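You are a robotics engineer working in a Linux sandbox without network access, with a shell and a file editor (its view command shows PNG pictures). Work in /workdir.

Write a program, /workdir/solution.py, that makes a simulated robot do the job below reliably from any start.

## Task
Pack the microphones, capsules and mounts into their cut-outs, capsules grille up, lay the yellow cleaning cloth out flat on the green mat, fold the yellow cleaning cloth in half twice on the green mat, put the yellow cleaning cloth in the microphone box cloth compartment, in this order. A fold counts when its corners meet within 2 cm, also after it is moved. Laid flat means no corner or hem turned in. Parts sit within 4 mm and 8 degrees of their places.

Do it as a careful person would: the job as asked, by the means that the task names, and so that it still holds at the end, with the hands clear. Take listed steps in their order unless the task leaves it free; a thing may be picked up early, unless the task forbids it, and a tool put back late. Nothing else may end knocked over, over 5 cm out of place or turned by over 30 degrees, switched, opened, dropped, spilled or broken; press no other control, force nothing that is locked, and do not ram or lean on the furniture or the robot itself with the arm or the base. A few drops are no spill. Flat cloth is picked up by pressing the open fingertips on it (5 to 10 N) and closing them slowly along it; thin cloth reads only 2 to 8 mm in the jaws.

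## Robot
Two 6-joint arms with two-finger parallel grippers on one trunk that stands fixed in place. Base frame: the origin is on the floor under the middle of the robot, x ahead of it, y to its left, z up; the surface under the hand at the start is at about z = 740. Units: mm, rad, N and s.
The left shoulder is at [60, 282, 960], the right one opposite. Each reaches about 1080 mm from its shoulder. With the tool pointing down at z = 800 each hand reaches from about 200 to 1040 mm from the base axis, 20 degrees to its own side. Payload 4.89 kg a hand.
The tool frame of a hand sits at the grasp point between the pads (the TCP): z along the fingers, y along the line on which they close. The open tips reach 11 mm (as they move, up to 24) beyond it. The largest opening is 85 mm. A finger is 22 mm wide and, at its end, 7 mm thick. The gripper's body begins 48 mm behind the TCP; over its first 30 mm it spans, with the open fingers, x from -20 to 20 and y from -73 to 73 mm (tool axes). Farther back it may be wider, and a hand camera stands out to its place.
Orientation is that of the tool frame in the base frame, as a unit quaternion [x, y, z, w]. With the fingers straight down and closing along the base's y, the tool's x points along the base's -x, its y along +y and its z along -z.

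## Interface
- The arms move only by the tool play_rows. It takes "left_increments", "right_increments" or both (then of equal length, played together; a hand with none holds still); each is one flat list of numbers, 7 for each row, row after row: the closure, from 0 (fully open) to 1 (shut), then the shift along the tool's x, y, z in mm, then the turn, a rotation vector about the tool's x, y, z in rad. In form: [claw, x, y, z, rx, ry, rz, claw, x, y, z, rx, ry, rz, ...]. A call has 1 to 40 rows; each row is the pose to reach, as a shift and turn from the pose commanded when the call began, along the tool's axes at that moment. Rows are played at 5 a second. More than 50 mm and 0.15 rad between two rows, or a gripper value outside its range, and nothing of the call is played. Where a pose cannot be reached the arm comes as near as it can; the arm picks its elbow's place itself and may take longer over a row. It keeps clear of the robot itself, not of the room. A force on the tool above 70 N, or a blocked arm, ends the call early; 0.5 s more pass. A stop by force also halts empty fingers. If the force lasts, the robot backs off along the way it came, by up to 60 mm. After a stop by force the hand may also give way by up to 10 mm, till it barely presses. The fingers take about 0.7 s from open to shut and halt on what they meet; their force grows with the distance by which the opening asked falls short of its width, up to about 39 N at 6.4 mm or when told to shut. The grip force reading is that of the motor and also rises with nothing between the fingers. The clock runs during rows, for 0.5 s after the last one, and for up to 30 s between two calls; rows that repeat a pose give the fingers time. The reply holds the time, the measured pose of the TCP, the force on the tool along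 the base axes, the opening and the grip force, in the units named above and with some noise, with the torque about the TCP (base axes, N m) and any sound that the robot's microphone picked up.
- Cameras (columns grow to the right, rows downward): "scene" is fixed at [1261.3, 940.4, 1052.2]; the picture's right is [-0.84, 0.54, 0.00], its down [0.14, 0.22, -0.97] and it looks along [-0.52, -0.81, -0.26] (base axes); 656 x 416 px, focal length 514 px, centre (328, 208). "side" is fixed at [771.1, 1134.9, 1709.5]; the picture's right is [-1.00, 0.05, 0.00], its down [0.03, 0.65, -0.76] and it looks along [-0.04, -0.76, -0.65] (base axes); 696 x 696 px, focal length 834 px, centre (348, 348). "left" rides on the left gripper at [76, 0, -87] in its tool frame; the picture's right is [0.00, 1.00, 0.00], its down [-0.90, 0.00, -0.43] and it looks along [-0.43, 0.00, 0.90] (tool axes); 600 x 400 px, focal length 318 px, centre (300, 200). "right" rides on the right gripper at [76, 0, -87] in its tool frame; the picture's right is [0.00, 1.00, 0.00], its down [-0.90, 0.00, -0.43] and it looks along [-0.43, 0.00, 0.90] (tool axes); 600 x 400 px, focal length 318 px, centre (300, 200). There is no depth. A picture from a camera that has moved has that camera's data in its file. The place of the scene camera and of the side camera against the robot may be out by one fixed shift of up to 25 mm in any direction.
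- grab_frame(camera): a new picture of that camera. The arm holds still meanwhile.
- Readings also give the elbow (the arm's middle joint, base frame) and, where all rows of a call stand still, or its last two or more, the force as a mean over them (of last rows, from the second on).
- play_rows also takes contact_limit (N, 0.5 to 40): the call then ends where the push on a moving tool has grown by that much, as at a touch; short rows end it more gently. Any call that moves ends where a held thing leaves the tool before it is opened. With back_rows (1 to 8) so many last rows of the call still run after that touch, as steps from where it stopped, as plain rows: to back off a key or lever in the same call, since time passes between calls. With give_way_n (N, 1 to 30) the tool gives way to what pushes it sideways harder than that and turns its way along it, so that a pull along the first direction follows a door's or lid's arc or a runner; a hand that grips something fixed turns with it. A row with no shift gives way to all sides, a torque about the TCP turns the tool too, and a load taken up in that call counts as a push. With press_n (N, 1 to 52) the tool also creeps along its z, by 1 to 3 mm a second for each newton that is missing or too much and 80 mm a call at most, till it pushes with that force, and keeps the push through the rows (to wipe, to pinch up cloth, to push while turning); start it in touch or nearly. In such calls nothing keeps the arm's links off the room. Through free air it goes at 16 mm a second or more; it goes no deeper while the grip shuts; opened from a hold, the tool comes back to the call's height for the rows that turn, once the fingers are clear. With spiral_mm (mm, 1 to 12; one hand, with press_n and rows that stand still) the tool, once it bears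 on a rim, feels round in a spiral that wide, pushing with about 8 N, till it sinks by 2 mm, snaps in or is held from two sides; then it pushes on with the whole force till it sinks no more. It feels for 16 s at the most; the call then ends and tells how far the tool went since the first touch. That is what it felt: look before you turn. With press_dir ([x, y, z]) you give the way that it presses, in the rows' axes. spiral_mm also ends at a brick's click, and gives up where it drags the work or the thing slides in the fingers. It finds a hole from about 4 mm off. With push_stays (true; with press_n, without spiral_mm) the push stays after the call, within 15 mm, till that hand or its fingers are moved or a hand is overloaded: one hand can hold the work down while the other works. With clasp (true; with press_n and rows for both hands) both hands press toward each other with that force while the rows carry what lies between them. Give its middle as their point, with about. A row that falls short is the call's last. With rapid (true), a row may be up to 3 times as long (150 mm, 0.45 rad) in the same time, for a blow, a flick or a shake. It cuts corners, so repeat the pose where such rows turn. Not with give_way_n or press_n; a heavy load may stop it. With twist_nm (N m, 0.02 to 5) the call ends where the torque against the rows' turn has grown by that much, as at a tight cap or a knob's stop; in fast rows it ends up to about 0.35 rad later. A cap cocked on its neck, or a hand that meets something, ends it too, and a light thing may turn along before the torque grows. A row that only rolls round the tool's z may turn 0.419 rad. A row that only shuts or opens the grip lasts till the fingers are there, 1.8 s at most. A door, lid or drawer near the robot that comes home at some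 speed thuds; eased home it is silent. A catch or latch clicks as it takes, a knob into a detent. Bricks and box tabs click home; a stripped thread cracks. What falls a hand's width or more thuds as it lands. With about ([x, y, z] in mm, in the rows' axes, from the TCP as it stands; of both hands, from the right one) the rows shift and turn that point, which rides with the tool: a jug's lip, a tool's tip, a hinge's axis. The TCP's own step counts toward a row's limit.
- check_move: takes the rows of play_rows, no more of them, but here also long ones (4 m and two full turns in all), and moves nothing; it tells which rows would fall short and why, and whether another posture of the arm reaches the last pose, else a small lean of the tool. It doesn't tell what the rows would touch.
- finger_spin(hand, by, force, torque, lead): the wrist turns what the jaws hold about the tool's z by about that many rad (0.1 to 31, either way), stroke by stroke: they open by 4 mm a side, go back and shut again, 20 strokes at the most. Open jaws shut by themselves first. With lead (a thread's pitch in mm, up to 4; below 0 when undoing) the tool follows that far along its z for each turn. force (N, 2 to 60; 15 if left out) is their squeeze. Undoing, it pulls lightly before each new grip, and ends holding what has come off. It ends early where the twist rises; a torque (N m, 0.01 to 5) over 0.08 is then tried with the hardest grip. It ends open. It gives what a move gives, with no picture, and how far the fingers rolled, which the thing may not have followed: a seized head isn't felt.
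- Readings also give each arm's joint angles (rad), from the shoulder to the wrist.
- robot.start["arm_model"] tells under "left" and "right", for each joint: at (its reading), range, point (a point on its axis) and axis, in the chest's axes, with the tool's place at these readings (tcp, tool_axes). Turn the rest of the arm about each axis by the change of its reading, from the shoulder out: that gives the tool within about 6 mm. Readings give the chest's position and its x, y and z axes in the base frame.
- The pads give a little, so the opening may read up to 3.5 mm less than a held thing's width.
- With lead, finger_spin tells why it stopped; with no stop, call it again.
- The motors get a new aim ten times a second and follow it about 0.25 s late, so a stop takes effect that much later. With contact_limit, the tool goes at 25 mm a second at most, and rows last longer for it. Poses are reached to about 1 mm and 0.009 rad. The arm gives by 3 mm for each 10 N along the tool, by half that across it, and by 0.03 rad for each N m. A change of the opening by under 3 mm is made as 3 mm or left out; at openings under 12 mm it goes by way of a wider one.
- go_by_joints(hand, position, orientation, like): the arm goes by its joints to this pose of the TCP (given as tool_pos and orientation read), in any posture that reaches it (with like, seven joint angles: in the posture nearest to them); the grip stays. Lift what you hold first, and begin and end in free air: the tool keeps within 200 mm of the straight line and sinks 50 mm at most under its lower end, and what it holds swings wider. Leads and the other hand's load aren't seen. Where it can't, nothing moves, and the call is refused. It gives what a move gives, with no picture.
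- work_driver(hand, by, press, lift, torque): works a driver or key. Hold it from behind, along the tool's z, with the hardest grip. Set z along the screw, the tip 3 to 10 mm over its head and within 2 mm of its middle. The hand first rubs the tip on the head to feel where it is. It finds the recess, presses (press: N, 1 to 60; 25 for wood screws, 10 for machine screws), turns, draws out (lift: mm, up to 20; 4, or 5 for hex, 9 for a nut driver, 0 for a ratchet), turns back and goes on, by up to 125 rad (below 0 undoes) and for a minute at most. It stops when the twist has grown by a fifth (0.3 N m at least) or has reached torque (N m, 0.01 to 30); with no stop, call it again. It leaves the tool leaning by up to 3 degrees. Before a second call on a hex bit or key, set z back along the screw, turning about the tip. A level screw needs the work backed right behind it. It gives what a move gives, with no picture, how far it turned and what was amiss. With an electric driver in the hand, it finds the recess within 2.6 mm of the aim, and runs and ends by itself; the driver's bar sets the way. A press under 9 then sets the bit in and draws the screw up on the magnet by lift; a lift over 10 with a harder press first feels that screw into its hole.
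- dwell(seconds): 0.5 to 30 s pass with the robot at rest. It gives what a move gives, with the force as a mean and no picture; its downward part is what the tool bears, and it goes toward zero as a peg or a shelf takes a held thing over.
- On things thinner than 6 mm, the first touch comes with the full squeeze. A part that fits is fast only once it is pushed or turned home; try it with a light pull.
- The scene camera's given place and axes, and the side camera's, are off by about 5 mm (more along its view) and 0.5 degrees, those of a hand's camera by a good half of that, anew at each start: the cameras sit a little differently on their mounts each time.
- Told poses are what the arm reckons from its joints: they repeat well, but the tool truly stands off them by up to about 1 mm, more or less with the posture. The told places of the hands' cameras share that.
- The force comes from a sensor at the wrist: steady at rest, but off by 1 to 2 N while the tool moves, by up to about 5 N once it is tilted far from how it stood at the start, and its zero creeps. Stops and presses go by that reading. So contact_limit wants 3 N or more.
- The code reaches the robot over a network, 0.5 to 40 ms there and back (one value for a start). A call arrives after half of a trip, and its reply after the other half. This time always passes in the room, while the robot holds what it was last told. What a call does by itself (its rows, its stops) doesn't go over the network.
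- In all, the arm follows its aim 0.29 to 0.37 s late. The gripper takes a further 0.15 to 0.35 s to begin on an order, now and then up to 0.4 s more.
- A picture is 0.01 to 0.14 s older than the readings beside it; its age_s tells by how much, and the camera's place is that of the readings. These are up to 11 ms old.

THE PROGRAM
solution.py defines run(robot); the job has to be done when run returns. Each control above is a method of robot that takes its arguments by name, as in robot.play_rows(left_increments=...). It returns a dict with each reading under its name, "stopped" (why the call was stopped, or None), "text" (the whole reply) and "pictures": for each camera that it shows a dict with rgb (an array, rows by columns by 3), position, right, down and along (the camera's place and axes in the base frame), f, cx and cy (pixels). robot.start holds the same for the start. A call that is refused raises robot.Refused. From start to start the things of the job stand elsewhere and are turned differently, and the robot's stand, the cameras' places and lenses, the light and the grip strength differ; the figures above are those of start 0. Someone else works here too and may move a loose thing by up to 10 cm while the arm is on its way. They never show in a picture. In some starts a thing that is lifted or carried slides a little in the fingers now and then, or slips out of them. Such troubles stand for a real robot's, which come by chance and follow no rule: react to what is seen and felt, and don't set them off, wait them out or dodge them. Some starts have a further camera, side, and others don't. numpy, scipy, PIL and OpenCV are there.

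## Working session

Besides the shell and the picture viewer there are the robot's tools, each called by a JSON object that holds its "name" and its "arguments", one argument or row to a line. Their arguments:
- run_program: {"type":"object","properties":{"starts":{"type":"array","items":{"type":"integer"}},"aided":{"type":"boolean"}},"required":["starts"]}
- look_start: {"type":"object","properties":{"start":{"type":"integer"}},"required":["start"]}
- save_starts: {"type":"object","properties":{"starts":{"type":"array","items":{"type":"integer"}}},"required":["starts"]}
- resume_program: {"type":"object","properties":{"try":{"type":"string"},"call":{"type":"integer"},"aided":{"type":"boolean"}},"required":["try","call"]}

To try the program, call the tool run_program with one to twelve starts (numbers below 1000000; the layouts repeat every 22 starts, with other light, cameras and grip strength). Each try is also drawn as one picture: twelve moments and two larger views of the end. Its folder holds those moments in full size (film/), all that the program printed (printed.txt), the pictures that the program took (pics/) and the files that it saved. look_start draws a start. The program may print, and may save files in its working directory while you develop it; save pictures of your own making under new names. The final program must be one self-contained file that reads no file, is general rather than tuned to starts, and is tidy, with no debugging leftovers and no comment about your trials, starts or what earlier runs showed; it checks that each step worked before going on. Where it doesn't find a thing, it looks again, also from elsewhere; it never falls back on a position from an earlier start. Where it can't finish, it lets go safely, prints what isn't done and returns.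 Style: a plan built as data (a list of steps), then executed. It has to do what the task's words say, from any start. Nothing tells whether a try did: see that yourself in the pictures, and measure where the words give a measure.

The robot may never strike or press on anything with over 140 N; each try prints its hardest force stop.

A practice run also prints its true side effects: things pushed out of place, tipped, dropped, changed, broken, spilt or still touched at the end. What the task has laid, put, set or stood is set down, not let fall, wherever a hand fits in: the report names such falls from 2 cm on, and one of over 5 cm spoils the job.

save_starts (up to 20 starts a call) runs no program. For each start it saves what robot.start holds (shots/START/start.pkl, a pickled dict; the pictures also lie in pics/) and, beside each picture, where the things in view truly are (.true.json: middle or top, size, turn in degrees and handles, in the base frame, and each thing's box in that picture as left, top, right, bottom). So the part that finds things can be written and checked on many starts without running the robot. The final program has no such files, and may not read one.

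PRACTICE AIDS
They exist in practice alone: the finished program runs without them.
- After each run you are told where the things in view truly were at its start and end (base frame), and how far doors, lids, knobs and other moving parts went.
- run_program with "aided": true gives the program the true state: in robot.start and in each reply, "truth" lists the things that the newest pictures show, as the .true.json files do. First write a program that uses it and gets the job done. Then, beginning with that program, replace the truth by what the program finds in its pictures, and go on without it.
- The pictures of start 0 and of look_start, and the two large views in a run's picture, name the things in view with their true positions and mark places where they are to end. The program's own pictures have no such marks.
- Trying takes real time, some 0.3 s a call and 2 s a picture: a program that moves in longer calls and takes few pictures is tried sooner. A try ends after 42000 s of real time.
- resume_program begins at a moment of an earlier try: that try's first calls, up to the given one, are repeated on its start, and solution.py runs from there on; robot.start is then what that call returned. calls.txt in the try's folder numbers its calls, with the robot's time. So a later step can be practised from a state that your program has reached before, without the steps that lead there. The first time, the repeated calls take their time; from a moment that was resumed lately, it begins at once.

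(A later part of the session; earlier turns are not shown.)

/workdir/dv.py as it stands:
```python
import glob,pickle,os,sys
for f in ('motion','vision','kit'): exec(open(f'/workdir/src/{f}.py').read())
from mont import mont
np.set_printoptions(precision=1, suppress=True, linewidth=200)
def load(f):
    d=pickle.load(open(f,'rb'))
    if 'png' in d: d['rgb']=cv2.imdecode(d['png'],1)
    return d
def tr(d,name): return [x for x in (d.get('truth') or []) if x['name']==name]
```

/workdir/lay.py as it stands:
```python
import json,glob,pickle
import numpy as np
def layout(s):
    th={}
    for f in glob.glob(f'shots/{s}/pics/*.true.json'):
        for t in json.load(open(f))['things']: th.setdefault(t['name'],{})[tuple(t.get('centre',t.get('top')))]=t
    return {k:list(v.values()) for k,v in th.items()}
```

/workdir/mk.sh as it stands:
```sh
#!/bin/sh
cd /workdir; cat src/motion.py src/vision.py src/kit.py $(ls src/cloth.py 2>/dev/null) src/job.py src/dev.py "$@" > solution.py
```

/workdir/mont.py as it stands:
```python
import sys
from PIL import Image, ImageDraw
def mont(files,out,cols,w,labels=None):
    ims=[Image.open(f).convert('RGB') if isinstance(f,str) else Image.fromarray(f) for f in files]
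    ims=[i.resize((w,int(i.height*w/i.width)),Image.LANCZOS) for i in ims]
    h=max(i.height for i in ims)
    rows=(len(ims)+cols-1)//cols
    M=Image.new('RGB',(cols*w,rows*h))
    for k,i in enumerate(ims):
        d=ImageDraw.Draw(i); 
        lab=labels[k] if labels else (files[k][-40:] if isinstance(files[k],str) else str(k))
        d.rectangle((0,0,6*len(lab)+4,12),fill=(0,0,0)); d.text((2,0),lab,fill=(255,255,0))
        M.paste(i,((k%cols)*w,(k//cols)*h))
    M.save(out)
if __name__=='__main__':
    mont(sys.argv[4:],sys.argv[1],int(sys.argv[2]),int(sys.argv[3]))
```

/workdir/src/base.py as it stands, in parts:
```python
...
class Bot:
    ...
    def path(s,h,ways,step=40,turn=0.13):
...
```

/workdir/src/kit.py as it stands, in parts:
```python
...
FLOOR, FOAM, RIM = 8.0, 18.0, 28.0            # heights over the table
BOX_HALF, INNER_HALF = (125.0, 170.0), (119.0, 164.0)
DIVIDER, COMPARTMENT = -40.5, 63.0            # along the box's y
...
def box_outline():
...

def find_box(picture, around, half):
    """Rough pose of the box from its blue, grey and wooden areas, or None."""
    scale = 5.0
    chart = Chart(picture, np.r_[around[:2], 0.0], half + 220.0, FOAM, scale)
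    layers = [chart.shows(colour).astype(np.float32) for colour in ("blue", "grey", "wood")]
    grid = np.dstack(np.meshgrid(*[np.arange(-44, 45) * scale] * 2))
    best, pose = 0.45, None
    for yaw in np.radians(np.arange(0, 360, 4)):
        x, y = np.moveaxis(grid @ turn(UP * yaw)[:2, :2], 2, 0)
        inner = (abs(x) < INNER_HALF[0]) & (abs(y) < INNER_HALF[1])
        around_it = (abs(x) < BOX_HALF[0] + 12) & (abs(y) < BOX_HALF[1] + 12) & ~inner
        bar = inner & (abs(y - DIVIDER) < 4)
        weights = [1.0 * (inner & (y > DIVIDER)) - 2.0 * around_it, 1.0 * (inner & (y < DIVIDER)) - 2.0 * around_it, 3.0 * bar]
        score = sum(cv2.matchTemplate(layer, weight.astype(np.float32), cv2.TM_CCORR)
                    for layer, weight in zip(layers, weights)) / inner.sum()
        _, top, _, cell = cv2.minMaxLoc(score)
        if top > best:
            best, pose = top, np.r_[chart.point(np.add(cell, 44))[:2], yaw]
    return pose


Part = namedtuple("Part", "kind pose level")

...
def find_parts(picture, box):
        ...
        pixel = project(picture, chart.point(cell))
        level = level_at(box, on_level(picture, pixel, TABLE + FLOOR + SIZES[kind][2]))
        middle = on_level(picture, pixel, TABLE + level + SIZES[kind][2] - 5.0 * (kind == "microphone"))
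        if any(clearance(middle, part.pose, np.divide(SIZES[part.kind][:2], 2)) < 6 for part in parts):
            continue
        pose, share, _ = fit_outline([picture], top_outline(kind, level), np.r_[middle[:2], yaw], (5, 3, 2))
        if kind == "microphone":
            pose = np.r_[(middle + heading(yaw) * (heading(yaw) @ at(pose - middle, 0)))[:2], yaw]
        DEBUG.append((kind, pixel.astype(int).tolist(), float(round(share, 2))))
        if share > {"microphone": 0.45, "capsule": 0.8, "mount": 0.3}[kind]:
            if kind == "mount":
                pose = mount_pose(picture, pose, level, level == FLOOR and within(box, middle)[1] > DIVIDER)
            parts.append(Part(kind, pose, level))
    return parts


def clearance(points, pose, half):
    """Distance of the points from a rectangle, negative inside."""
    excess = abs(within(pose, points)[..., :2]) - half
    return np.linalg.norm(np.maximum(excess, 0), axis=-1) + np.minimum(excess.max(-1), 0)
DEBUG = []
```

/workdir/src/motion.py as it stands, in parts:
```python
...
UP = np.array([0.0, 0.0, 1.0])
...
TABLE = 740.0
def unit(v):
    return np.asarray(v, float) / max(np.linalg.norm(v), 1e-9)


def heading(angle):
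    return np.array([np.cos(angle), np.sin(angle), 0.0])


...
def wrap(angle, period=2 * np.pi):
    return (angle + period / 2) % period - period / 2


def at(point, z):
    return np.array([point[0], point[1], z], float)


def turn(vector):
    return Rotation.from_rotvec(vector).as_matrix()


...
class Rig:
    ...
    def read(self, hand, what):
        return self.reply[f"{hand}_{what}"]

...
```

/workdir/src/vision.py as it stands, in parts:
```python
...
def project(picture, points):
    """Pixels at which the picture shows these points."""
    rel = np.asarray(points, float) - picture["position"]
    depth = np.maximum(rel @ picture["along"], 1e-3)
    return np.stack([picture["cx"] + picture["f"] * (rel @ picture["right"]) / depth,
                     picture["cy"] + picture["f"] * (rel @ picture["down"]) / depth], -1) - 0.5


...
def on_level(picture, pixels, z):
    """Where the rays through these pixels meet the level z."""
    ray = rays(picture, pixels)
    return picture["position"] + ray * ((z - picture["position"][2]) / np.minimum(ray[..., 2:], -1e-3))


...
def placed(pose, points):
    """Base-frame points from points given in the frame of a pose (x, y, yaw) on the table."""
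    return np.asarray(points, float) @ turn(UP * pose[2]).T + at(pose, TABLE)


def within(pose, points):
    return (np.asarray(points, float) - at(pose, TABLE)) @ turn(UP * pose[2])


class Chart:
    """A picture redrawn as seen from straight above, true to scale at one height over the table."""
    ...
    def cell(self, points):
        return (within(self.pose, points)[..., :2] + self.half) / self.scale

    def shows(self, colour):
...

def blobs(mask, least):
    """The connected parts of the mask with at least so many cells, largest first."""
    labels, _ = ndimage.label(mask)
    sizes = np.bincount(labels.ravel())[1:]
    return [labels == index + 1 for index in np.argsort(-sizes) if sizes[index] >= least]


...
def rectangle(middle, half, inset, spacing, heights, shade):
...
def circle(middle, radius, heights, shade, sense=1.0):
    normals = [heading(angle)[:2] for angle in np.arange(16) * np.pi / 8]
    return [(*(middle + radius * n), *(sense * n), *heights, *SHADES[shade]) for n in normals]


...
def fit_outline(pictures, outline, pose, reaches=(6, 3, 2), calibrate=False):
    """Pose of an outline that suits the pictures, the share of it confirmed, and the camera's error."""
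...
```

View /workdir/v/a.jpg

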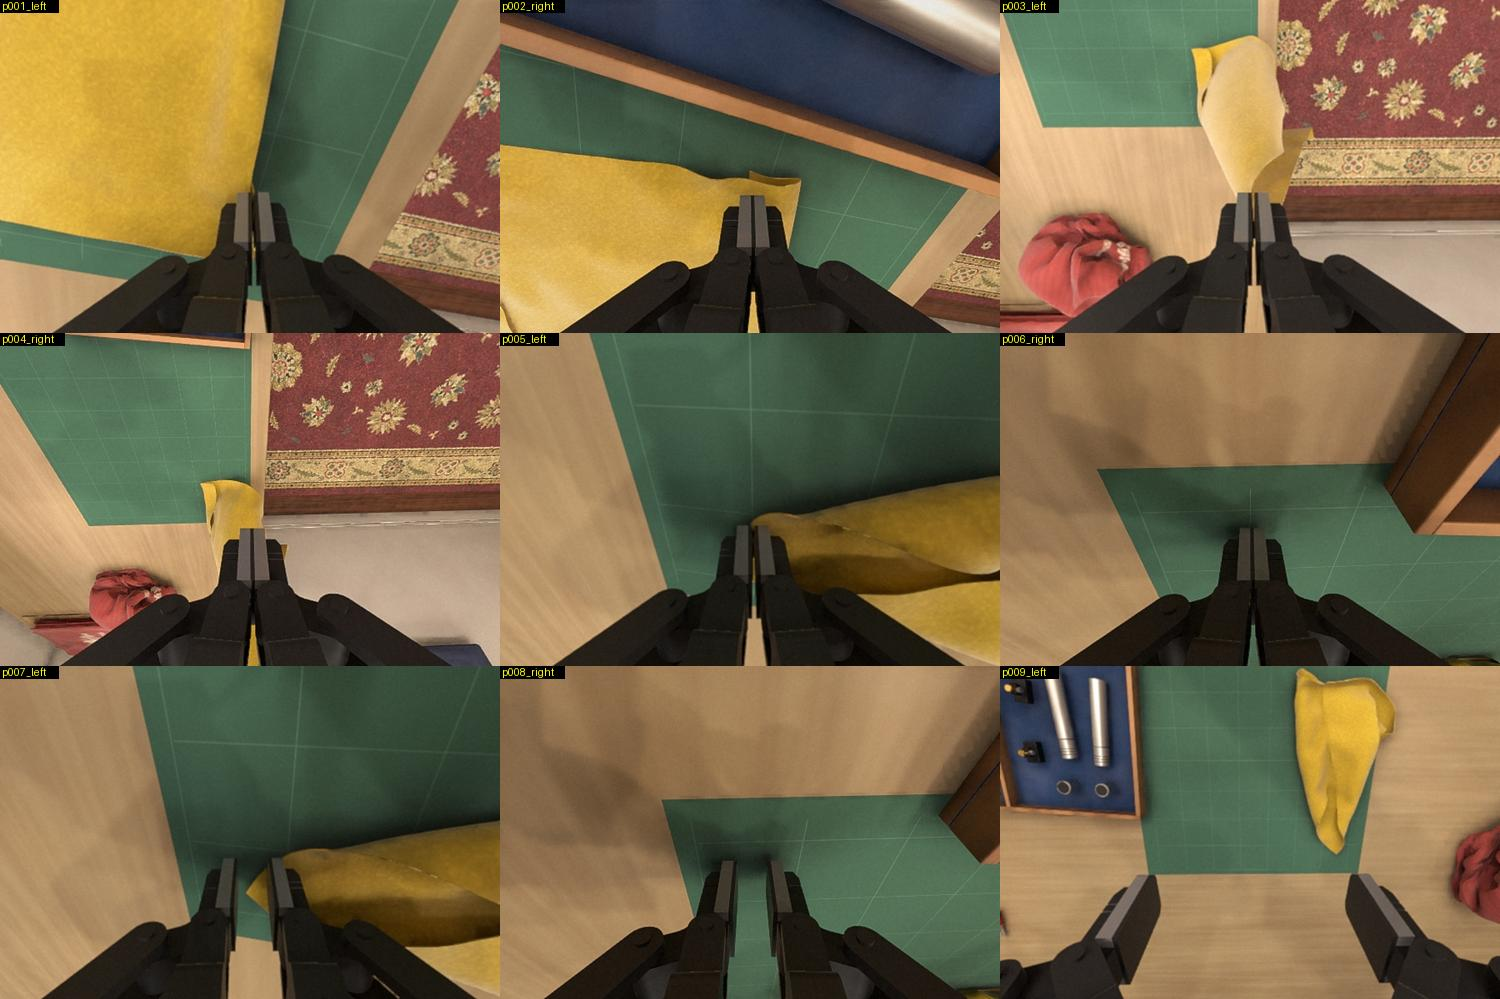

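```bash
cd /workdir && cat > t6.py <<'E'
from dv import *
fs=[]
for r in sorted(glob.glob('runs/007_*')):
    p=sorted(glob.glob(r+'/p[0-9]*.pkl')); 
    print(r,[os.path.basename(x)[1:-4] for x in p])
E
python t6.py; cat exp4.py; grep pic runs/007_start0/log.txt | cut -c1-150
```

```text
runs/007_start0 ['001_left', '002_left', '003_scene', '004_left', '005_scene', '006_left']
runs/007_start13 ['001_left', '002_left']
runs/007_start2 ['001_left', '002_left', '003_scene', '004_left']
runs/007_start20 ['001_left', '002_left']
runs/007_start7 ['001_left', '002_left']
runs/007_start9 ['001_left', '002_left']

TABLE=740.
SIDE=278.
def view_pose(arm,target,height,yaw,lean=-0.1):
    axes=tool_down(yaw,lean)
    for _ in range(4):
        ray=axes@unit([-0.215,0,1.])
        cam=at(target,TABLE)-ray*height/-ray[2]
        tip=cam-axes@np.array([76.,0,-87-TIP])
        axes=arm.stretched(tip,axes)
    return tip,axes,FULL_OPEN
def pinch_pose(arm,xy,closing,z=TABLE+2,also=()):
    best=None
    for dev in np.arange(0,1.6,0.1):
        for s in (1,-1):
            for side in (1,-1):
                yaw=closing+s*dev+side*np.pi/2
                lean=arm.upright([at(xy,z),at(xy,z+60),*also],yaw,0.56)
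                if lean is None: continue
                cost=dev+abs(lean)*0.7+0.12*abs(arm.posture(at(xy,z),tool_down(yaw,lean))[1])
                if best is None or cost<best[0]: best=(cost,yaw,lean)
    if best is None: raise Halt('out of reach %s %s'%(arm.name,xy))
    _,yaw,lean=best
    return at(xy,z+11*abs(np.sin(lean))-0.6),tool_down(yaw,lean),yaw,lean
def pinch(rig,spots,w=36,depth=2.):
    rig.move(**{h:[(t+UP*80,a,w),(t+UP*14,a,w)] for h,(t,a,*_) in spots.items()},hold=0)
    rows={}
    for h,(t,a,*_) in spots.items():
        r=[(t+UP*k,a,w) for k in (7,2,-1,-depth)]
        for k,o in enumerate(np.linspace(w,0,7)[1:]): r.append((t-UP*(depth+0.4*(k%2)-0.15*k),a,o))
        r+=[(t-UP*(depth-1.2),a,0),(t-UP*(depth-1.6),a,0),(t-UP*(depth-2),a,0)]
        rows[h]=r
    rig.play(rows)
def release(rig,hs,w=36,away=None):
    rows={}
    for h in hs:
        a=rig.arms[h]; t=a.tip
        r=[(t+UP*0.4*(k%2),a.axes,o) for k,o in enumerate([8,16,24,30,w,w,w])]
        r+=[(t+UP*k,a.axes,w) for k in (5,15,35,70)]
        rows[h]=r
    rig.play(rows)
def run(robot):
    robot=DevRobot(robot); rig=Rig(robot); L,R=rig.arms['left'],rig.arms['right']
    m=robot.thing('green mat')[0]; c0=np.array(m['top']); a=np.radians(m['yaw']); U=-heading(a); V=heading(a+np.pi/2); au,av=angle_of(U),angle_of(V)
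    M=lambda u,v,z=0: c0+U*u+V*v+UP*z
    uv=lambda p: np.array([(p-c0)@U,(p-c0)@V])
    corners=lambda: np.array(robot.thing('yellow cleaning cloth')[0]['own_corners'])
    c=corners(); cen=np.array(robot.thing('yellow cleaning cloth')[0]['centre'])
    bx=robot.thing('microphone box')[0]; y=np.radians(bx['yaw']); bc=np.array(bx['centre'])
    B=np.array([uv(bc+heading(y)*125*i+heading(y+np.pi/2)*170*j) for i,j in((1,1),(1,-1),(-1,-1),(-1,1))])
    du=-140-B[:,0].max()
    Rhome=(R.tip.copy(),R.axes.copy(),85)
    if du<0:
        p=at(bc-heading(y+np.pi/2)*39.5,756)
        yaw=min((y,y+np.pi),key=lambda q:abs(wrap(q-R.bearing(p))))
        A=tool_down(yaw)
        rig.move(left=[(L.tip+[0,120,0],)],right=[(p+UP*100,A,24),(p+UP*30,)])
        rig.move(right=[(p,)],step=10)
        rig.move(right=[(p,A,0)],hold=1)
        rig.move(right=[(p+U*du,)],step=12,hold=1)
        rig.move(right=[(None,None,24)])
        rig.move(right=[(R.tip+UP*100,),Rhome])
    def look(t,height=500,yaw=av):
        rig.move(left=[view_pose(L,t,height,yaw)],right=[Rhome]); rig.picture('left')
    look(cen,330,L.bearing(cen))
    s=pinch_pose(L,c[0]+unit((cen-c[0])*[1,1,0])*15,L.bearing(c[0])+np.pi/2)
    pinch(rig,{'left':s})
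    d=unit(M(-110,90)-M(190,-130)); A=tool_down(angle_of(d)-np.pi)
    A=tool_down(min((angle_of(d),angle_of(d)+np.pi),key=lambda q:abs(wrap(q-0.2))))
    rig.move(left=[(s[0]+UP*100,),(M(190,-130,430),A)],hold=3)
    rig.move(left=[(M(170,-115,370),),(M(-60,55,70),),(M(-110,90,6),)],step=32)
    release(rig,['left'])
    look(M(30,-10),500,angle_of(d)+np.pi/2)
    for it in range(2):
        c=corners(); cen=c.mean(0)
        t=robot.thing('yellow cleaning cloth')[0]
        if t['lies_open']>0.95: break
        cen=np.array(t['centre'])
        best=None
        for i in range(4):
            for j in ((i+1)%4,(i-1)%4):
                if np.hypot(*(c[i]-R.base)[:2])>1010 or np.hypot(*(c[j]-L.base)[:2])>1010: continue
                mid=(c[i]+c[j])/2; e=unit(c[j]-c[i]); n=np.cross(UP,e)
                sc=np.linalg.norm(c[i]-c[j])+abs((cen-mid)@n)+60*(e@U)+5*min(c[j,2]-740,4)+5*min(c[i,2]-740,4)
                if best is None or sc>best[0]: best=(sc,i,j)
        _,i,j=best; log('pair',i,j)
        e=unit((c[j]-c[i])*[1,1,0]); n=np.cross(UP,e); n*=np.sign((cen-c[i])@n)
        sp={'right':pinch_pose(R,c[i]+unit((cen-c[i])*[1,1,0])*20,angle_of(n)),'left':pinch_pose(L,c[j]+unit((cen-c[j])*[1,1,0])*20,angle_of(n))}
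        log('spots',{h:np.degrees(s[2:]) for h,s in sp.items()},np.degrees(angle_of(e)))
        pinch(rig,sp)
        W=SIDE-36
        ur,ul=25-W/2,25+W/2
        AR=tool_down(au); AL=tool_down(au-0.4)
        rig.move(right=[(R.tip+UP*120,),(M(ur+15,-190,330),AR)],left=[(L.tip+UP*120,),(M(ul-15,-190,330),AL)],step=40)
        for k in (10,5,0,-5):
            rig.move(right=[(M(ur+k,-190,330),)],left=[(M(ul-k,-190,330),)])
            if (np.array(rig.read('right','force'))-rig.read('left','force'))@U>5: break
        rig.picture('scene')
        ur+=k+2; ul-=k+2
        path=[(-170,280),(-100,200),(40,70),(95,20),(115,6)]
        rig.move(right=[(M(ur,*q),) for q in path],left=[(M(ul,*q),) for q in path],step=35)
        release(rig,HANDS)
        look(M(25,-10))
    if robot.thing('yellow cleaning cloth')[0]['lies_open']<0.9: return
    c=corners(); q=np.array([uv(p) for p in c])
    nb,fb,ff,nf=[c[np.argmax(q@k)] for k in ([-1,1],[1,1],[1,-1],[-1,-1])]
    e=unit(fb-nb); n=unit(nf-nb); k=15
    a0,b0=nb+(e+n)*k,fb+(n-e)*k; a1,b1=nf+(e-n)*k,ff-(n+e)*k
    sp={'right':pinch_pose(R,a0,av,also=[a1]),'left':pinch_pose(L,b0,av,also=[b1])}
    log('spots',{h:np.degrees(s[2:]) for h,s in sp.items()})
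    pinch(rig,sp)
    arc=[(0.06,35),(0.25,85),(0.5,105),(0.75,80),(0.93,35),(1,10)]
    rig.move(right=[(at(a0+(a1-a0)*s,TABLE+z),) for s,z in arc],left=[(at(b0+(b1-b0)*s,TABLE+z),) for s,z in arc],step=28)
    release(rig,HANDS)
    look(M(25,-50),400)
    c=corners(); q=np.array([uv(p) for p in c]); o=np.argsort(q[:,0])
    near,far=c[o[:2]].mean(0),c[o[2:]].mean(0)
    e=unit((far-near)*[1,1,0]); n=np.cross(UP,e); n*=np.sign(n@V)
    a0=near+n*SIDE/4+e*15; a1=far+n*SIDE/4-e*15
    sp={'left':pinch_pose(L,a0,angle_of(e),z=TABLE+3,also=[a1])}
    log('spots',{h:np.degrees(s[2:]) for h,s in sp.items()})
    pinch(rig,sp)
    rig.move(left=[(at(a0+(a1-a0)*s,TABLE+z+4),) for s,z in arc],step=28)
    release(rig,['left'])
    look(M(80,-80),300)
    c=corners(); k=c.mean(0); d=unit(n-e)
    sp={'left':pinch_pose(L,k+d*22,angle_of(d)+np.pi/2,z=TABLE+5)}
    pinch(rig,sp)
    rig.move(left=[(L.tip+UP*220,)],step=25,hold=2); rig.picture('scene')
    cc=np.array(robot.start['truth'] and [x for x in robot.start['truth'] if 'compartment' in x['name']][0]['top'])+U*min(du,0)
    rig.move(left=[(M(0,0,200)+d*60,),(M(0,0,170)+d*40,),(M(0,0,40)-d*50,),(M(0,0,10)-d*80,)],step=25)
    release(rig,['left'])
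    look(M(0,0),300)
  #2 pic p001 left [[1016, 436, 741], [1052, 541, 742], [1080, 676, 742], [947, 553, 742]] 0.31 797.0
  #9 pic p002 left [[824, 113, 757], [815, 302, 741], [943, 440, 743], [831, 364, 765]] 0.36 781.0
  #14 pic p003 scene [[635, 338, 1075], [632, 341, 857], [811, 554, 836], [826, 514, 1069]] 0.12 1087.0
  #18 pic p004 left [[845, 134, 756], [723, 273, 741], [900, 492, 741], [1028, 303, 763]] 0.74 770.0
  #26 pic p005 scene [[623, 295, 835], [627, 330, 1056], [830, 526, 1070], [798, 512, 814]] 0.12 1086.0
  #30 pic p006 left [[693, 226, 741], [830, 121, 742], [1032, 330, 749], [834, 457, 753]] 0.77 758.0
```

```bash
cd /workdir && cat > t6.py <<'E'
from dv import *
ims=[];labs=[]
for r,ns in [('0',(1,2,4,6)),('2',(1,2,4)),('7',(1,2)),('9',(1,2)),('13',(1,2)),('20',(1,2))]:
    for n in ns:
        d=load(f'runs/007_start{r}/p{n:03d}_left.pkl')
        c=tr(d,'yellow cleaning cloth')[0]
        ch=Chart(d,np.r_[c['centre'][:2],np.radians(45)],220,2,1.2)
        im=np.clip(ch.rgb,0,255).astype(np.uint8).copy()
        for k,p in enumerate(c['own_corners']):
            q=ch.cell(np.array(p,float)).astype(int); cv2.circle(im,tuple(map(int,q)),3,(255,0,0),-1); cv2.putText(im,f'{k}:{p[2]-740:.0f}',(int(q[0])+4,int(q[1])),0,0.45,(0,0,255),1)
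        ims.append(im[::1]); labs.append(f'{r}/{n} {c["lies_open"]}')
mont(ims,'v/a.jpg',5,340,labs)
E
python t6.py
```

```text
(no output)
```

View /workdir/v/a.jpg

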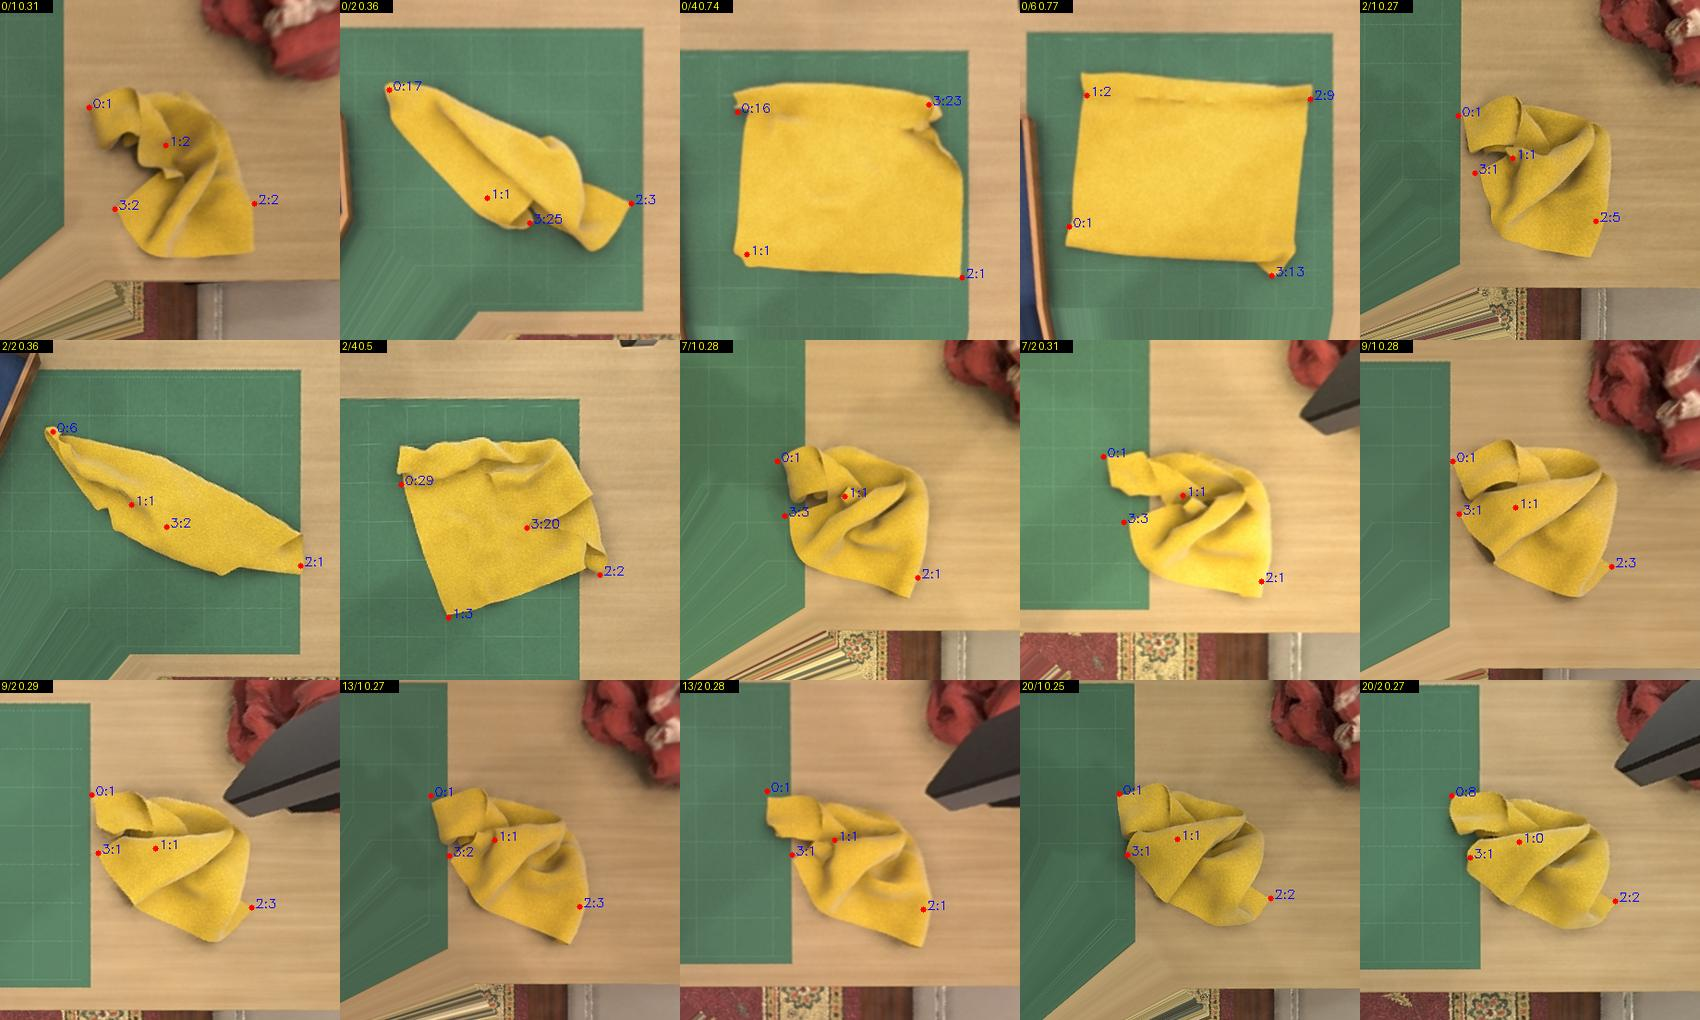

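```bash
cd /workdir
cat > t7.py <<'E'
from dv import *
from lay import layout
def matpose(L):
    m=L['green mat'][0]; return np.r_[m['top'][:2],np.radians(m['yaw']+90)]
if __name__=='__main__':
  g=np.dstack(np.meshgrid(np.arange(-500,900,10.),np.arange(-900,500,10.),[0.])).reshape(-1,3) if 0 else np.array([(x,y,0) for x in np.arange(-400,800,10.) for y in np.arange(-800,300,10.)])
  for s in range(22):
    L=layout(s); mat=matpose(L); b=L['microphone box'][0]
    bp=np.r_[within(mat,b['centre'])[:2],np.radians(b['yaw'])-mat[2]]
    leads=np.array([within(mat,t.get('centre',t.get('top')))[:2] for k in L if 'jack' in k for t in L[k]])
    x,y=g[:,0],g[:,1]
    obst=g[((x>90)&(x<300)&(y>-625)&(y<-505))|(x>605)]
    off=g[(x<-220)|(y<-655)]
    zone=g[((x<135)&(y>-220))|((x<-20)&(y>-240))]
    res=[]
    for rots in ([0],np.radians([0,-10,10,-20,20,-30,30,-45,45])):
        c=sorted([(np.hypot(dx,dy)+200*abs(r),dx,dy,r) for dx in range(-300,450,15) for dy in range(-330,200,15) for r in rots])
        for cost,dx,dy,r in c:
            p=bp+[dx,dy,r]
            cs=placed(p,[(i*125,j*170,0) for i in(-1,0,1) for j in(-1,-.5,0,.5,1)])
            if ((cs[:,0]<135)&(cs[:,1]>-220)).any() or (cs[:,0]<-250).any() or (cs[:,1]<-685).any(): continue
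            if clearance(zone,p,BOX_HALF).min()<0: continue
            if all(clearance(obst,bp+np.array([dx,dy,r])*k,BOX_HALF).min()>12 for k in (1,.66,.33)): res.append((dx,dy,round(np.degrees(r)))); break
        else: res.append(None)
    print(s,bp[:2].round(),round(np.degrees(wrap(bp[2]))),res,leads.min(0).round(),leads.max(0).round())
E
python t7.py
```

```text
0 [ -70. -347.] -4 [(0, -75, 0), (0, -75, 0)] [ 167. -612.] [ 283. -506.]
1 [ 122. -291.] -79 [(0, -60, 0), (0, -60, 0)] [ 168. -613.] [ 284. -507.]
2 [  86. -228.] -67 [(45, -120, 0), (45, -120, 0)] [ 168. -613.] [ 284. -507.]
3 [ 151. -278.] -82 [(15, -60, 0), (15, -60, 0)] [ 168. -613.] [ 284. -507.]
4 [  24. -262.] -98 [(270, -15, 0), (45, -90, 10)] [ 168. -612.] [ 283. -506.]
5 [ 117. -266.] -157 [(210, 0, 0), (210, 0, 0)] [ 168. -612.] [ 283. -506.]
6 [ -24. -212.] 80 [(315, -75, 0), (0, -150, 10)] [ 168. -612.] [ 283. -506.]
7 [  -6. -225.] -149 [(345, 0, 0), (-75, -195, -20)] [ 168. -612.] [ 283. -506.]
8 [ 117. -291.] -78 [(0, -60, 0), (0, -60, 0)] [ 168. -612.] [ 283. -506.]
9 [  86. -275.] -39 [(165, 0, 0), (165, 0, 0)] [ 168. -613.] [ 284. -507.]
10 [ 116. -235.] 52 [(165, -60, 0), (165, -60, 0)] [ 168. -612.] [ 283. -506.]
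11 [ 112. -257.] 137 [(120, -30, 0), (120, -30, 0)] [ 168. -613.] [ 284. -507.]
12 [  29. -269.] -35 [(-45, -165, 0), (-45, -165, 0)] [ 168. -613.] [ 284. -507.]
13 [  91. -335.] 93 [(0, -15, 0), (0, -15, 0)] [ 168. -613.] [ 284. -507.]
14 [  21. -242.] -151 [(315, 0, 0), (-105, -180, -20)] [ 168. -612.] [ 283. -506.]
15 [  93. -278.] 63 [(180, -30, 0), (0, -75, 30)] [ 168. -613.] [ 283. -507.]
16 [  61. -276.] 87 [(105, -90, 0), (15, -75, 10)] [ 168. -612.] [ 283. -506.]
17 [ -76. -206.] -5 [(0, -210, 0), (0, -210, 0)] [ 168. -612.] [ 283. -506.]
18 [ 144. -341.] -92 [(0, -15, 0), (0, -15, 0)] [ 168. -613.] [ 284. -507.]
19 [  83. -267.] 157 [(165, -15, 0), (165, -15, 0)] [ 168. -613.] [ 284. -507.]
20 [ 103. -317.] 81 [(195, 0, 0), (0, -45, 10)] [ 167. -612.] [ 283. -507.]
21 [  62. -262.] -123 [(210, -60, 0), (210, -60, 0)] [ 168. -612.] [ 283. -506.]
```

```bash
cd /workdir && python - <<'E'
import re
v=open('src/vision.py').read()
v=v.replace('''def blobs(mask, least):''','''def match(picture, around, half, height, colours, pattern):
    """The pose round this point at which the pattern's weights, one layer for each colour, suit the picture best."""
    scale, reach = 5.0, 56
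    chart = Chart(picture, np.r_[around[:2], 0.0], half + scale * reach, height, scale)
    layers = [chart.shows(colour).astype(np.float32) for colour in colours]
    grid = np.dstack(np.meshgrid(*[np.arange(-reach, reach + 1) * scale] * 2))
    best, pose = 0.45, None
    for yaw in np.radians(np.arange(0, 360, 4)):
        weights = np.float32(pattern(*np.moveaxis(grid @ turn(UP * yaw)[:2, :2], 2, 0)))
        score = sum(cv2.matchTemplate(layer, weight, cv2.TM_CCORR) for layer, weight in zip(layers, weights))
        _, top, _, cell = cv2.minMaxLoc(score / np.maximum(weights, 0).sum())
        if top > best:
            best, pose = top, np.r_[chart.point(np.add(cell, reach))[:2], yaw]
    return pose


def blobs(mask, least):''')
open('src/vision.py','w').write(v)
k=open('src/kit.py').read()
a=k.index('def find_box'); b=k.index('Part = namedtuple')
k=k[:a]+'''def find_box(picture, around, half):
    """Rough pose of the box from its blue, grey and wooden areas, or None."""
    def pattern(x, y):
        inner = (abs(x) < INNER_HALF[0]) & (abs(y) < INNER_HALF[1])
        rim = (abs(x) < BOX_HALF[0] + 12) & (abs(y) < BOX_HALF[1] + 12) & ~inner
        return [(inner & (y > DIVIDER)) - 2.0 * rim, (inner & (y < DIVIDER)) - 2.0 * rim, 3.0 * (inner & (abs(y - DIVIDER) < 4))]

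    return match(picture, around, half, FOAM, ("blue", "grey", "wood"), pattern)


'''+k[b:]
k=k.replace("        DEBUG.append((kind, pixel.astype(int).tolist(), float(round(share, 2))))\n","").replace("DEBUG = []\n","")
open('src/kit.py','w').write(k)
E
cat > src/cloth.py <<'E'


# ---------------------------------------------------------------- the mat and the cloth

MAT_HALF = (185.0, 200.0)         # the mat's x points away from the robot, its y to the left
SIDE = 295.0                      # of the square cloth


def find_mat(picture, around):
    """Pose of the mat and the share of its edge that the picture confirms."""
    def pattern(x, y):
        beyond = np.maximum(abs(x) - MAT_HALF[0], abs(y) - MAT_HALF[1])
        return [(beyond < 0) - 3.0 * ((beyond > 0) & (beyond < 30)), -3.0 * (beyond < 0)]

    pose = match(picture, around, 250, 0.0, ("green", "wood"), pattern)
    if pose is None:
        return None, 0.0
    outline = np.array(rectangle((0, 0), MAT_HALF, 10, 20, (0, 0), "red"))
    fits = [fit_outline([picture], outline, pose + [0, 0, yaw], (12, 6, 3))[:2] for yaw in (0, np.pi / 2)]
    pose, share = max(fits, key=lambda fit: fit[1])
    return pose + [0, 0, np.pi * (heading(pose[2]) @ at(pose, 0) < 0)], share


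def yellow_area(picture, around, half=450.0, height=1.0):
    """The outline of the largest yellow area as points 1 mm apart, anticlockwise, and whether all of it is in sight."""
    chart = Chart(picture, np.r_[around[:2], 0.0], half, height, half / 450.0)
    found = blobs(ndimage.binary_opening(chart.shows("yellow"), iterations=2), 1500)
    if not found:
        return None, False
    mask = ndimage.binary_dilation(found[0], iterations=3, mask=chart.shows("yellow"))
    contour = max(cv2.findContours(mask.astype(np.uint8), cv2.RETR_EXTERNAL, cv2.CHAIN_APPROX_NONE)[0], key=len)
    points = chart.point(ndimage.gaussian_filter1d(contour[::-1, 0].astype(float), 1.0, axis=0, mode="wrap"))
    way = np.r_[0, np.cumsum(np.linalg.norm(np.diff(points, axis=0), axis=1))]
    points = np.stack([np.interp(np.arange(way[-1]), way, axis) for axis in points.T], 1)
    inside = ndimage.binary_erosion(chart.seen, iterations=3)
    return points, not (mask & ~inside).any()


Corner = namedtuple("Corner", "point out angle gap hems lengths")


def straight_run(points):
    """A point on, the direction of and the length of the straight line with which these points begin."""
    best = None
    for count in range(20, len(points), 4):
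        part = points[5:count]
        middle = part.mean(0)
        along = np.linalg.svd(part - middle, full_matrices=False)[2][0]
        if best and abs((part - middle) @ np.cross(UP, along)).max() > 1.5 + 0.012 * count:
            break
        if count <= 40:
            line = middle, along * np.sign(along @ (part[-1] - part[0]))
        best = (*line, float(count))
    return best


def corners_of(outline):
    """The outline's tips; `gap` tells by how much a tip falls short of the point where its two sides meet."""
    before, after = np.roll(outline, 16, 0) - outline, np.roll(outline, -16, 0) - outline
    bend = np.pi - np.arctan2(np.cross(after, before)[:, 2], (after * before).sum(1)) % (2 * np.pi)
    corners = []
    for index in np.flatnonzero((bend > 0.6) & (bend == ndimage.maximum_filter1d(bend, 25, mode="wrap"))):
        ahead = np.roll(outline, -index, 0)
        (first, one, long_one), (second, other, long_other) = (straight_run(way[:330]) for way in (ahead, ahead[::-1]))
        meet = first + one * np.cross(second - first, other)[2] / max(np.cross(one, other)[2], 0.2)
        out = unit(np.cross(other - one, UP)) * -1.0
        gap = (meet - ahead[0]) @ out
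        point = meet if np.linalg.norm(meet - ahead[0]) < 5 else ahead[0]
        corners.append(Corner(point, out, np.arccos(np.clip(one @ other, -1, 1)), gap, (one, other), (long_one, long_other)))
    return corners


def trueness(corner):
    """From 0 to 1: how much the tip looks like a corner of the cloth itself."""
    square = np.exp(-((corner.angle - np.pi / 2) / 0.3) ** 2)
    sharp = np.exp(-(max(corner.gap - 2.0, 0.0) / 3.0) ** 2)
    return square * sharp * np.sqrt(np.minimum(corner.lengths, 80).sum() / 160)
E
cat > dv.py <<'E'
import glob,pickle,os,sys
for f in ('motion','vision','kit','cloth'): exec(open(f'/workdir/src/{f}.py').read())
from mont import mont
np.set_printoptions(precision=1, suppress=True, linewidth=200)
def load(f):
    d=pickle.load(open(f,'rb'))
    if 'png' in d: d['rgb']=cv2.imdecode(d['png'],1)
    return d
def tr(d,name): return [x for x in (d.get('truth') or []) if x['name']==name]
def top(d,yaw,half=230,scale=1.2,centre=None,marks=True):
    """top view (as seen from above, mat x up) with true corners and found corners"""
    c=tr(d,'yellow cleaning cloth')
    o,whole=yellow_area(d,on_level(d,[300,130],740.))
    if centre is None: centre=(o.min(0)+o.max(0))/2 if o is not None else on_level(d,[300,130],740.)
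    ch=Chart(d,np.r_[centre[:2],yaw],half,1,scale)
    im=np.ascontiguousarray(np.clip(ch.rgb,0,255).astype(np.uint8).transpose(1,0,2)[::-1,::-1])
    n=len(im); px=lambda p: tuple(int(round(v)) for v in (n-1-ch.cell(np.array(p,float)))[::-1])
    if marks and o is not None:
        for k in corners_of(o):
            cv2.line(im,px(k.point+k.out*5),px(k.point+k.out*16),(255,255,255),1); cv2.putText(im,f'{trueness(k)*10:.0f}',px(k.point+k.out*24),0,0.4,(255,255,255),1)
    if marks and c:
        for k,p in enumerate(c[0]['own_corners']):
            q=px(p); cv2.circle(im,q,2,(255,0,0),-1); cv2.putText(im,f'{k}:{p[2]-740:.0f}',(q[0]+4,q[1]+4),0,0.35,(0,0,255),1)
    return im
E
cat > t6.py <<'E'
from dv import *
import time
ims=[];labs=[]
for r,ns in [('0',(1,2,4,6)),('2',(1,2,4)),('7',(1,)),('9',(1,)),('13',(1,))]:
    for n in ns:
        d=load(f'runs/007_start{r}/p{n:03d}_left.pkl')
        t=time.time(); ims.append(top(d,np.radians(-45))); labs.append(f'{r}/{n}')
print(time.time()-t)
mont(ims,'v/a.jpg',5,340,labs)
from t7 import matpose; from lay import layout
for r in ('0','2','7','9','13','20'):
    d=load(f'runs/007_start{r}/p002_left.pkl'); m=matpose(layout(int(r))); t=time.time(); p,s=find_mat(d,m+[60,-50,0]); print(r,(p-m)[:2],np.degrees(wrap(p[2]-m[2])).round(2),s,time.time()-t)
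for f in sorted(glob.glob('runs/011_*/p00[12]_*.pkl'))[:8]:
    d=load(f); print(find_box(d,[650,0],600),end=' ')
E
python t6.py
```

```text
0.10909652709960938
0 [-0.6 -1.7] 0.04 0.918918918918919 0.26956653594970703
2 [ 4.4 -1.2] 0.2 0.8648648648648649 0.26190781593322754
7 [5.7 2.4] 0.17 0.7105263157894737 0.2682456970214844
9 [-1.   1.1] 0.11 0.8918918918918919 0.2640559673309326
13 [-4.4  7.8] -0.0 0.6756756756756757 0.2749638557434082
20 [-1.7  0.7] -0.16 0.7837837837837838 0.287294864654541
[795.   65.    0.1] [795.   65.    0.1] [730.   55.    4.1] [725.   60.    4.1] [760.  45.   4.] [755.  50.   4.] [735.    5.    2.7] [740.    5.    2.7] 
```

View /workdir/v/a.jpg

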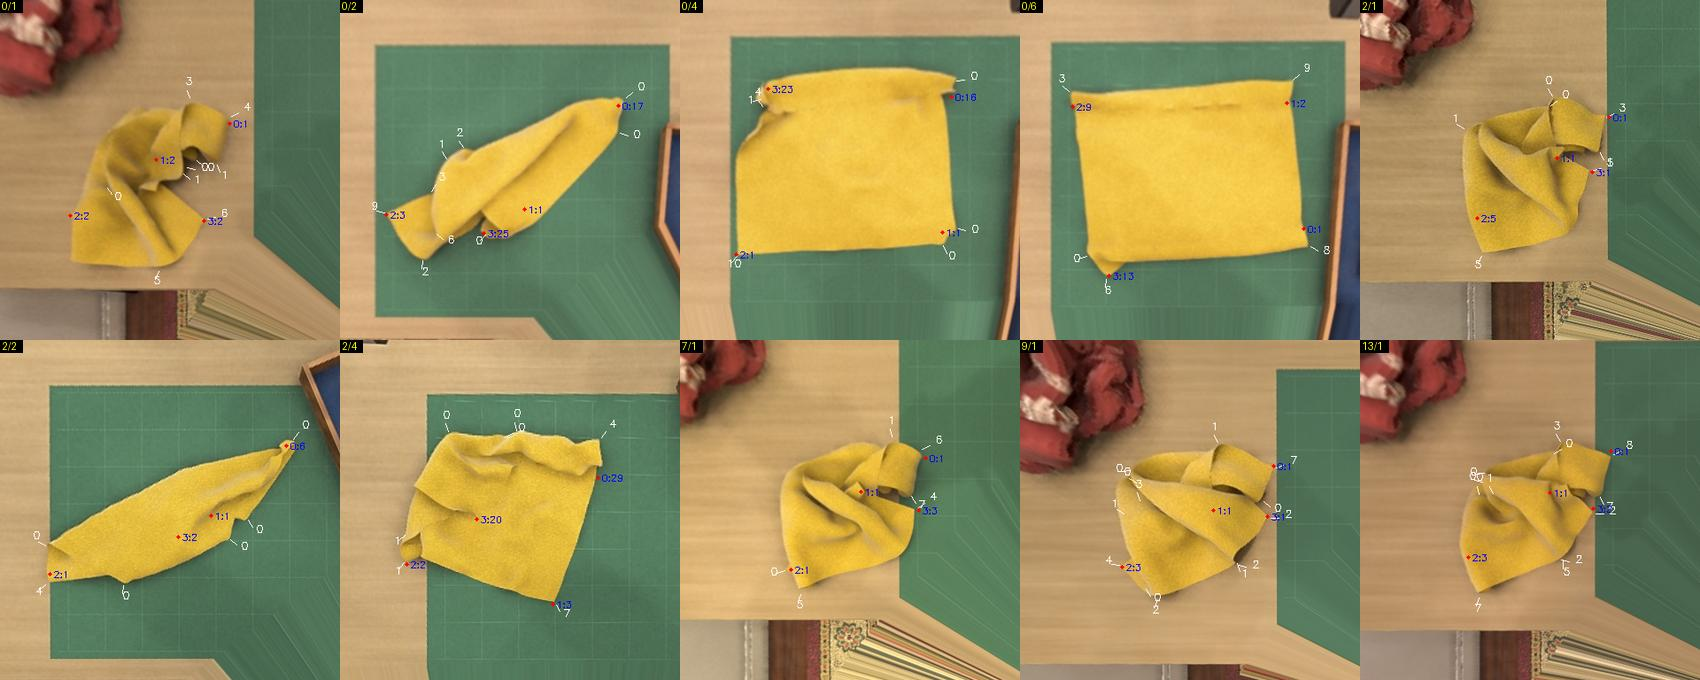

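```bash
cd /workdir && cat > t8.py <<'E'
from dv import *
ims=[];labs=[]
fs=[f'runs/007_start{r}/p001_left.pkl' for r in (0,2,7,9,13,20)]+sorted(glob.glob('runs/011_*/p001_left.pkl'))
for f in fs:
    d=load(f); rgb=d['rgb'].astype(np.float32); h=rgb/(rgb.sum(2,keepdims=True)+10); r,g,b=np.moveaxis(h,2,0)
    y=ndimage.binary_erosion(ndimage.binary_fill_holes(ndimage.binary_closing((g-b>0.19)&(r>g),iterations=4)),iterations=3)
    w=ndimage.binary_erosion((r-b>.09)&(g-b>.025)&(g-b<.17)&(r-g<.17)&(rgb.sum(2)>250),iterations=4)&~ndimage.binary_dilation(y,iterations=8)
    m=ndimage.binary_erosion((g-r>.05)&(g-b>.04),iterations=3)
    q=lambda v,k,p:(np.percentile(v[k],p)*100).round().astype(int).tolist() if k.sum() else None
    F=(g-b)-(r-g)
    print(f[5:18],'Y gb',q(g-b,y,[1,50]),'F',q(F,y,[.3,2,50]),'W gb',q(g-b,w,[50,99.5]),'F',q(F,w,[50,99.5]),'M gb',q(g-b,m,[50,99]),'gr',q(g-r,m,[50]))
E
python t8.py
```

```text
007_start0/p0 Y gb [17, 25] F [6, 7, 14] W gb [10, 11] F [2, 3] M gb [9, 10] gr [11]
007_start2/p0 Y gb [14, 26] F [5, 8, 16] W gb [11, 12] F [4, 5] M gb [10, 11] gr [12]
007_start7/p0 Y gb [17, 26] F [7, 9, 16] W gb [11, 13] F [4, 7] M gb [11, 12] gr [12]
007_start9/p0 Y gb [15, 25] F [6, 8, 15] W gb [10, 11] F [3, 3] M gb [9, 10] gr [12]
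007_start13/p Y gb [15, 25] F [5, 6, 13] W gb [10, 10] F [1, 2] M gb [9, 9] gr [11]
007_start20/p Y gb [15, 26] F [7, 9, 17] W gb [10, 11] F [4, 5] M gb [9, 10] gr [13]
011_start10/p Y gb [12, 24] F [7, 8, 17] W gb [10, 13] F [4, 9] M gb [9, 10] gr [13]
011_start23/p Y gb [13, 23] F [5, 7, 14] W gb [9, 12] F [3, 7] M gb [8, 9] gr [12]
011_start25/p Y gb [15, 26] F [8, 10, 18] W gb [11, 14] F [2, 7] M gb [10, 11] gr [11]
011_start27/p Y gb [15, 25] F [7, 8, 15] W gb [10, 13] F [3, 7] M gb [9, 10] gr [12]
011_start30/p Y gb [15, 26] F [6, 8, 14] W gb [11, 14] F [2, 7] M gb [11, 11] gr [10]
011_start33/p Y gb [14, 24] F [8, 9, 17] W gb [9, 13] F [4, 8] M gb [9, 9] gr [13]
011_start35/p Y gb [15, 24] F [5, 7, 13] W gb [10, 13] F [1, 5] M gb [10, 11] gr [10]
011_start38/p Y gb [15, 24] F [4, 7, 14] W gb [9, 12] F [1, 6] M gb [8, 9] gr [11]
011_start41/p Y gb [15, 26] F [9, 10, 21] W gb [10, 14] F [2, 8] M gb [10, 10] gr [10]
011_start42/p Y gb [16, 26] F [6, 8, 15] W gb [11, 14] F [2, 6] M gb [11, 11] gr [11]
```

```bash
cd /workdir && python - <<'E'
c=open('src/cloth.py').read()
a=c.index('def yellow_area'); b=c.index('Corner = namedtuple')
c=c[:a]+'''def yellow_area(picture, around, half=450.0, height=1.0):
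    """The outline of the largest yellow area as points 1 mm apart, and whether all of it is in sight."""
    chart = Chart(picture, np.r_[around[:2], 0.0], half, height, half / 450.0)
    found = blobs(ndimage.binary_opening(chart.shows("yellow"), iterations=2), 1500)
    ground = chart.shows("green") | chart.shows("wood")
    if not found or not ground.any():
        return None, False
    red, green, blue = np.moveaxis(chart.hue, 2, 0)
    pale = chart.seen & (green - blue > np.median((green - blue)[ground]) + 0.05) & (red - green < 0.8 * (green - blue))
    pale = ndimage.binary_closing(pale & ndimage.binary_dilation(found[0], iterations=40), iterations=2)
    mask = blobs(pale | found[0], 1)[0]
    contour = max(cv2.findContours(mask.astype(np.uint8), cv2.RETR_EXTERNAL, cv2.CHAIN_APPROX_NONE)[0], key=len)
    points = chart.point(ndimage.gaussian_filter1d(contour[::-1, 0].astype(float), 1.0, axis=0, mode="wrap"))
    way = np.r_[0, np.cumsum(np.linalg.norm(np.diff(points, axis=0), axis=1))]
    points = np.stack([np.interp(np.arange(way[-1]), way, axis) for axis in points.T], 1)
    return points, not (mask & ~ndimage.binary_erosion(chart.seen, iterations=3)).any()


def bare_table(picture, mat, box):
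    """A chart round the mat, and its cells on which nothing but the box stands."""
    chart = Chart(picture, mat, 760.0, 0.0, 2.0)
    wood, light = chart.shows("wood"), chart.rgb.sum(2)
    beside = wood & (clearance(chart.points, box, BOX_HALF) < 100)
    bare = wood & (light > 0.5 * np.median(light[beside])) | (clearance(chart.points, mat, MAT_HALF) < 8)
    solid = placed(box, [(x * BOX_HALF[0], y * BOX_HALF[1], z) for x in (-1, 1) for y in (-1, 1) for z in (0, RIM + 8)])
    hull = cv2.convexHull(chart.cell(on_level(picture, project(picture, solid), TABLE)).round().astype(np.int32))
    hidden = cv2.fillConvexPoly(np.zeros(bare.shape, np.uint8), hull, 1)
    return chart, bare & ~chart.shows("yellow") | ndimage.binary_dilation(hidden, iterations=4)


'''+c[b:]
open('src/cloth.py','w').write(c)
E
cat > t6.py <<'E'
from dv import *
ims=[];labs=[]
for r,ns in [('0',(1,2)),('9',(1,)),('13',(1,))]:
    for n in ns:
        d=load(f'runs/007_start{r}/p{n:03d}_left.pkl')
        ims.append(top(d,np.radians(-45))); labs.append(f'{r}/{n}')
from t7 import matpose; from lay import layout
for r in (10,23,35,42):
    d=load(f'runs/011_start{r}/p001_left.pkl'); m=matpose(layout(r%22)); b=fit_outline([d],box_outline(),find_box(d,[650,0],600),(8,4,2))[0]
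    ch,bare=bare_table(d,m,b)
    im=np.clip(ch.rgb*np.where(bare,1,0.35)[...,None]+np.where(bare|~ch.seen,0,70)[...,None]*np.array([0,0,1]),0,255).astype(np.uint8).transpose(1,0,2)[::-1,::-1]
    ims.append(np.ascontiguousarray(im)); labs.append(str(r))
mont(ims,'v/a.jpg',4,380,labs)
E
python t6.py
```

```text
(no output)
```

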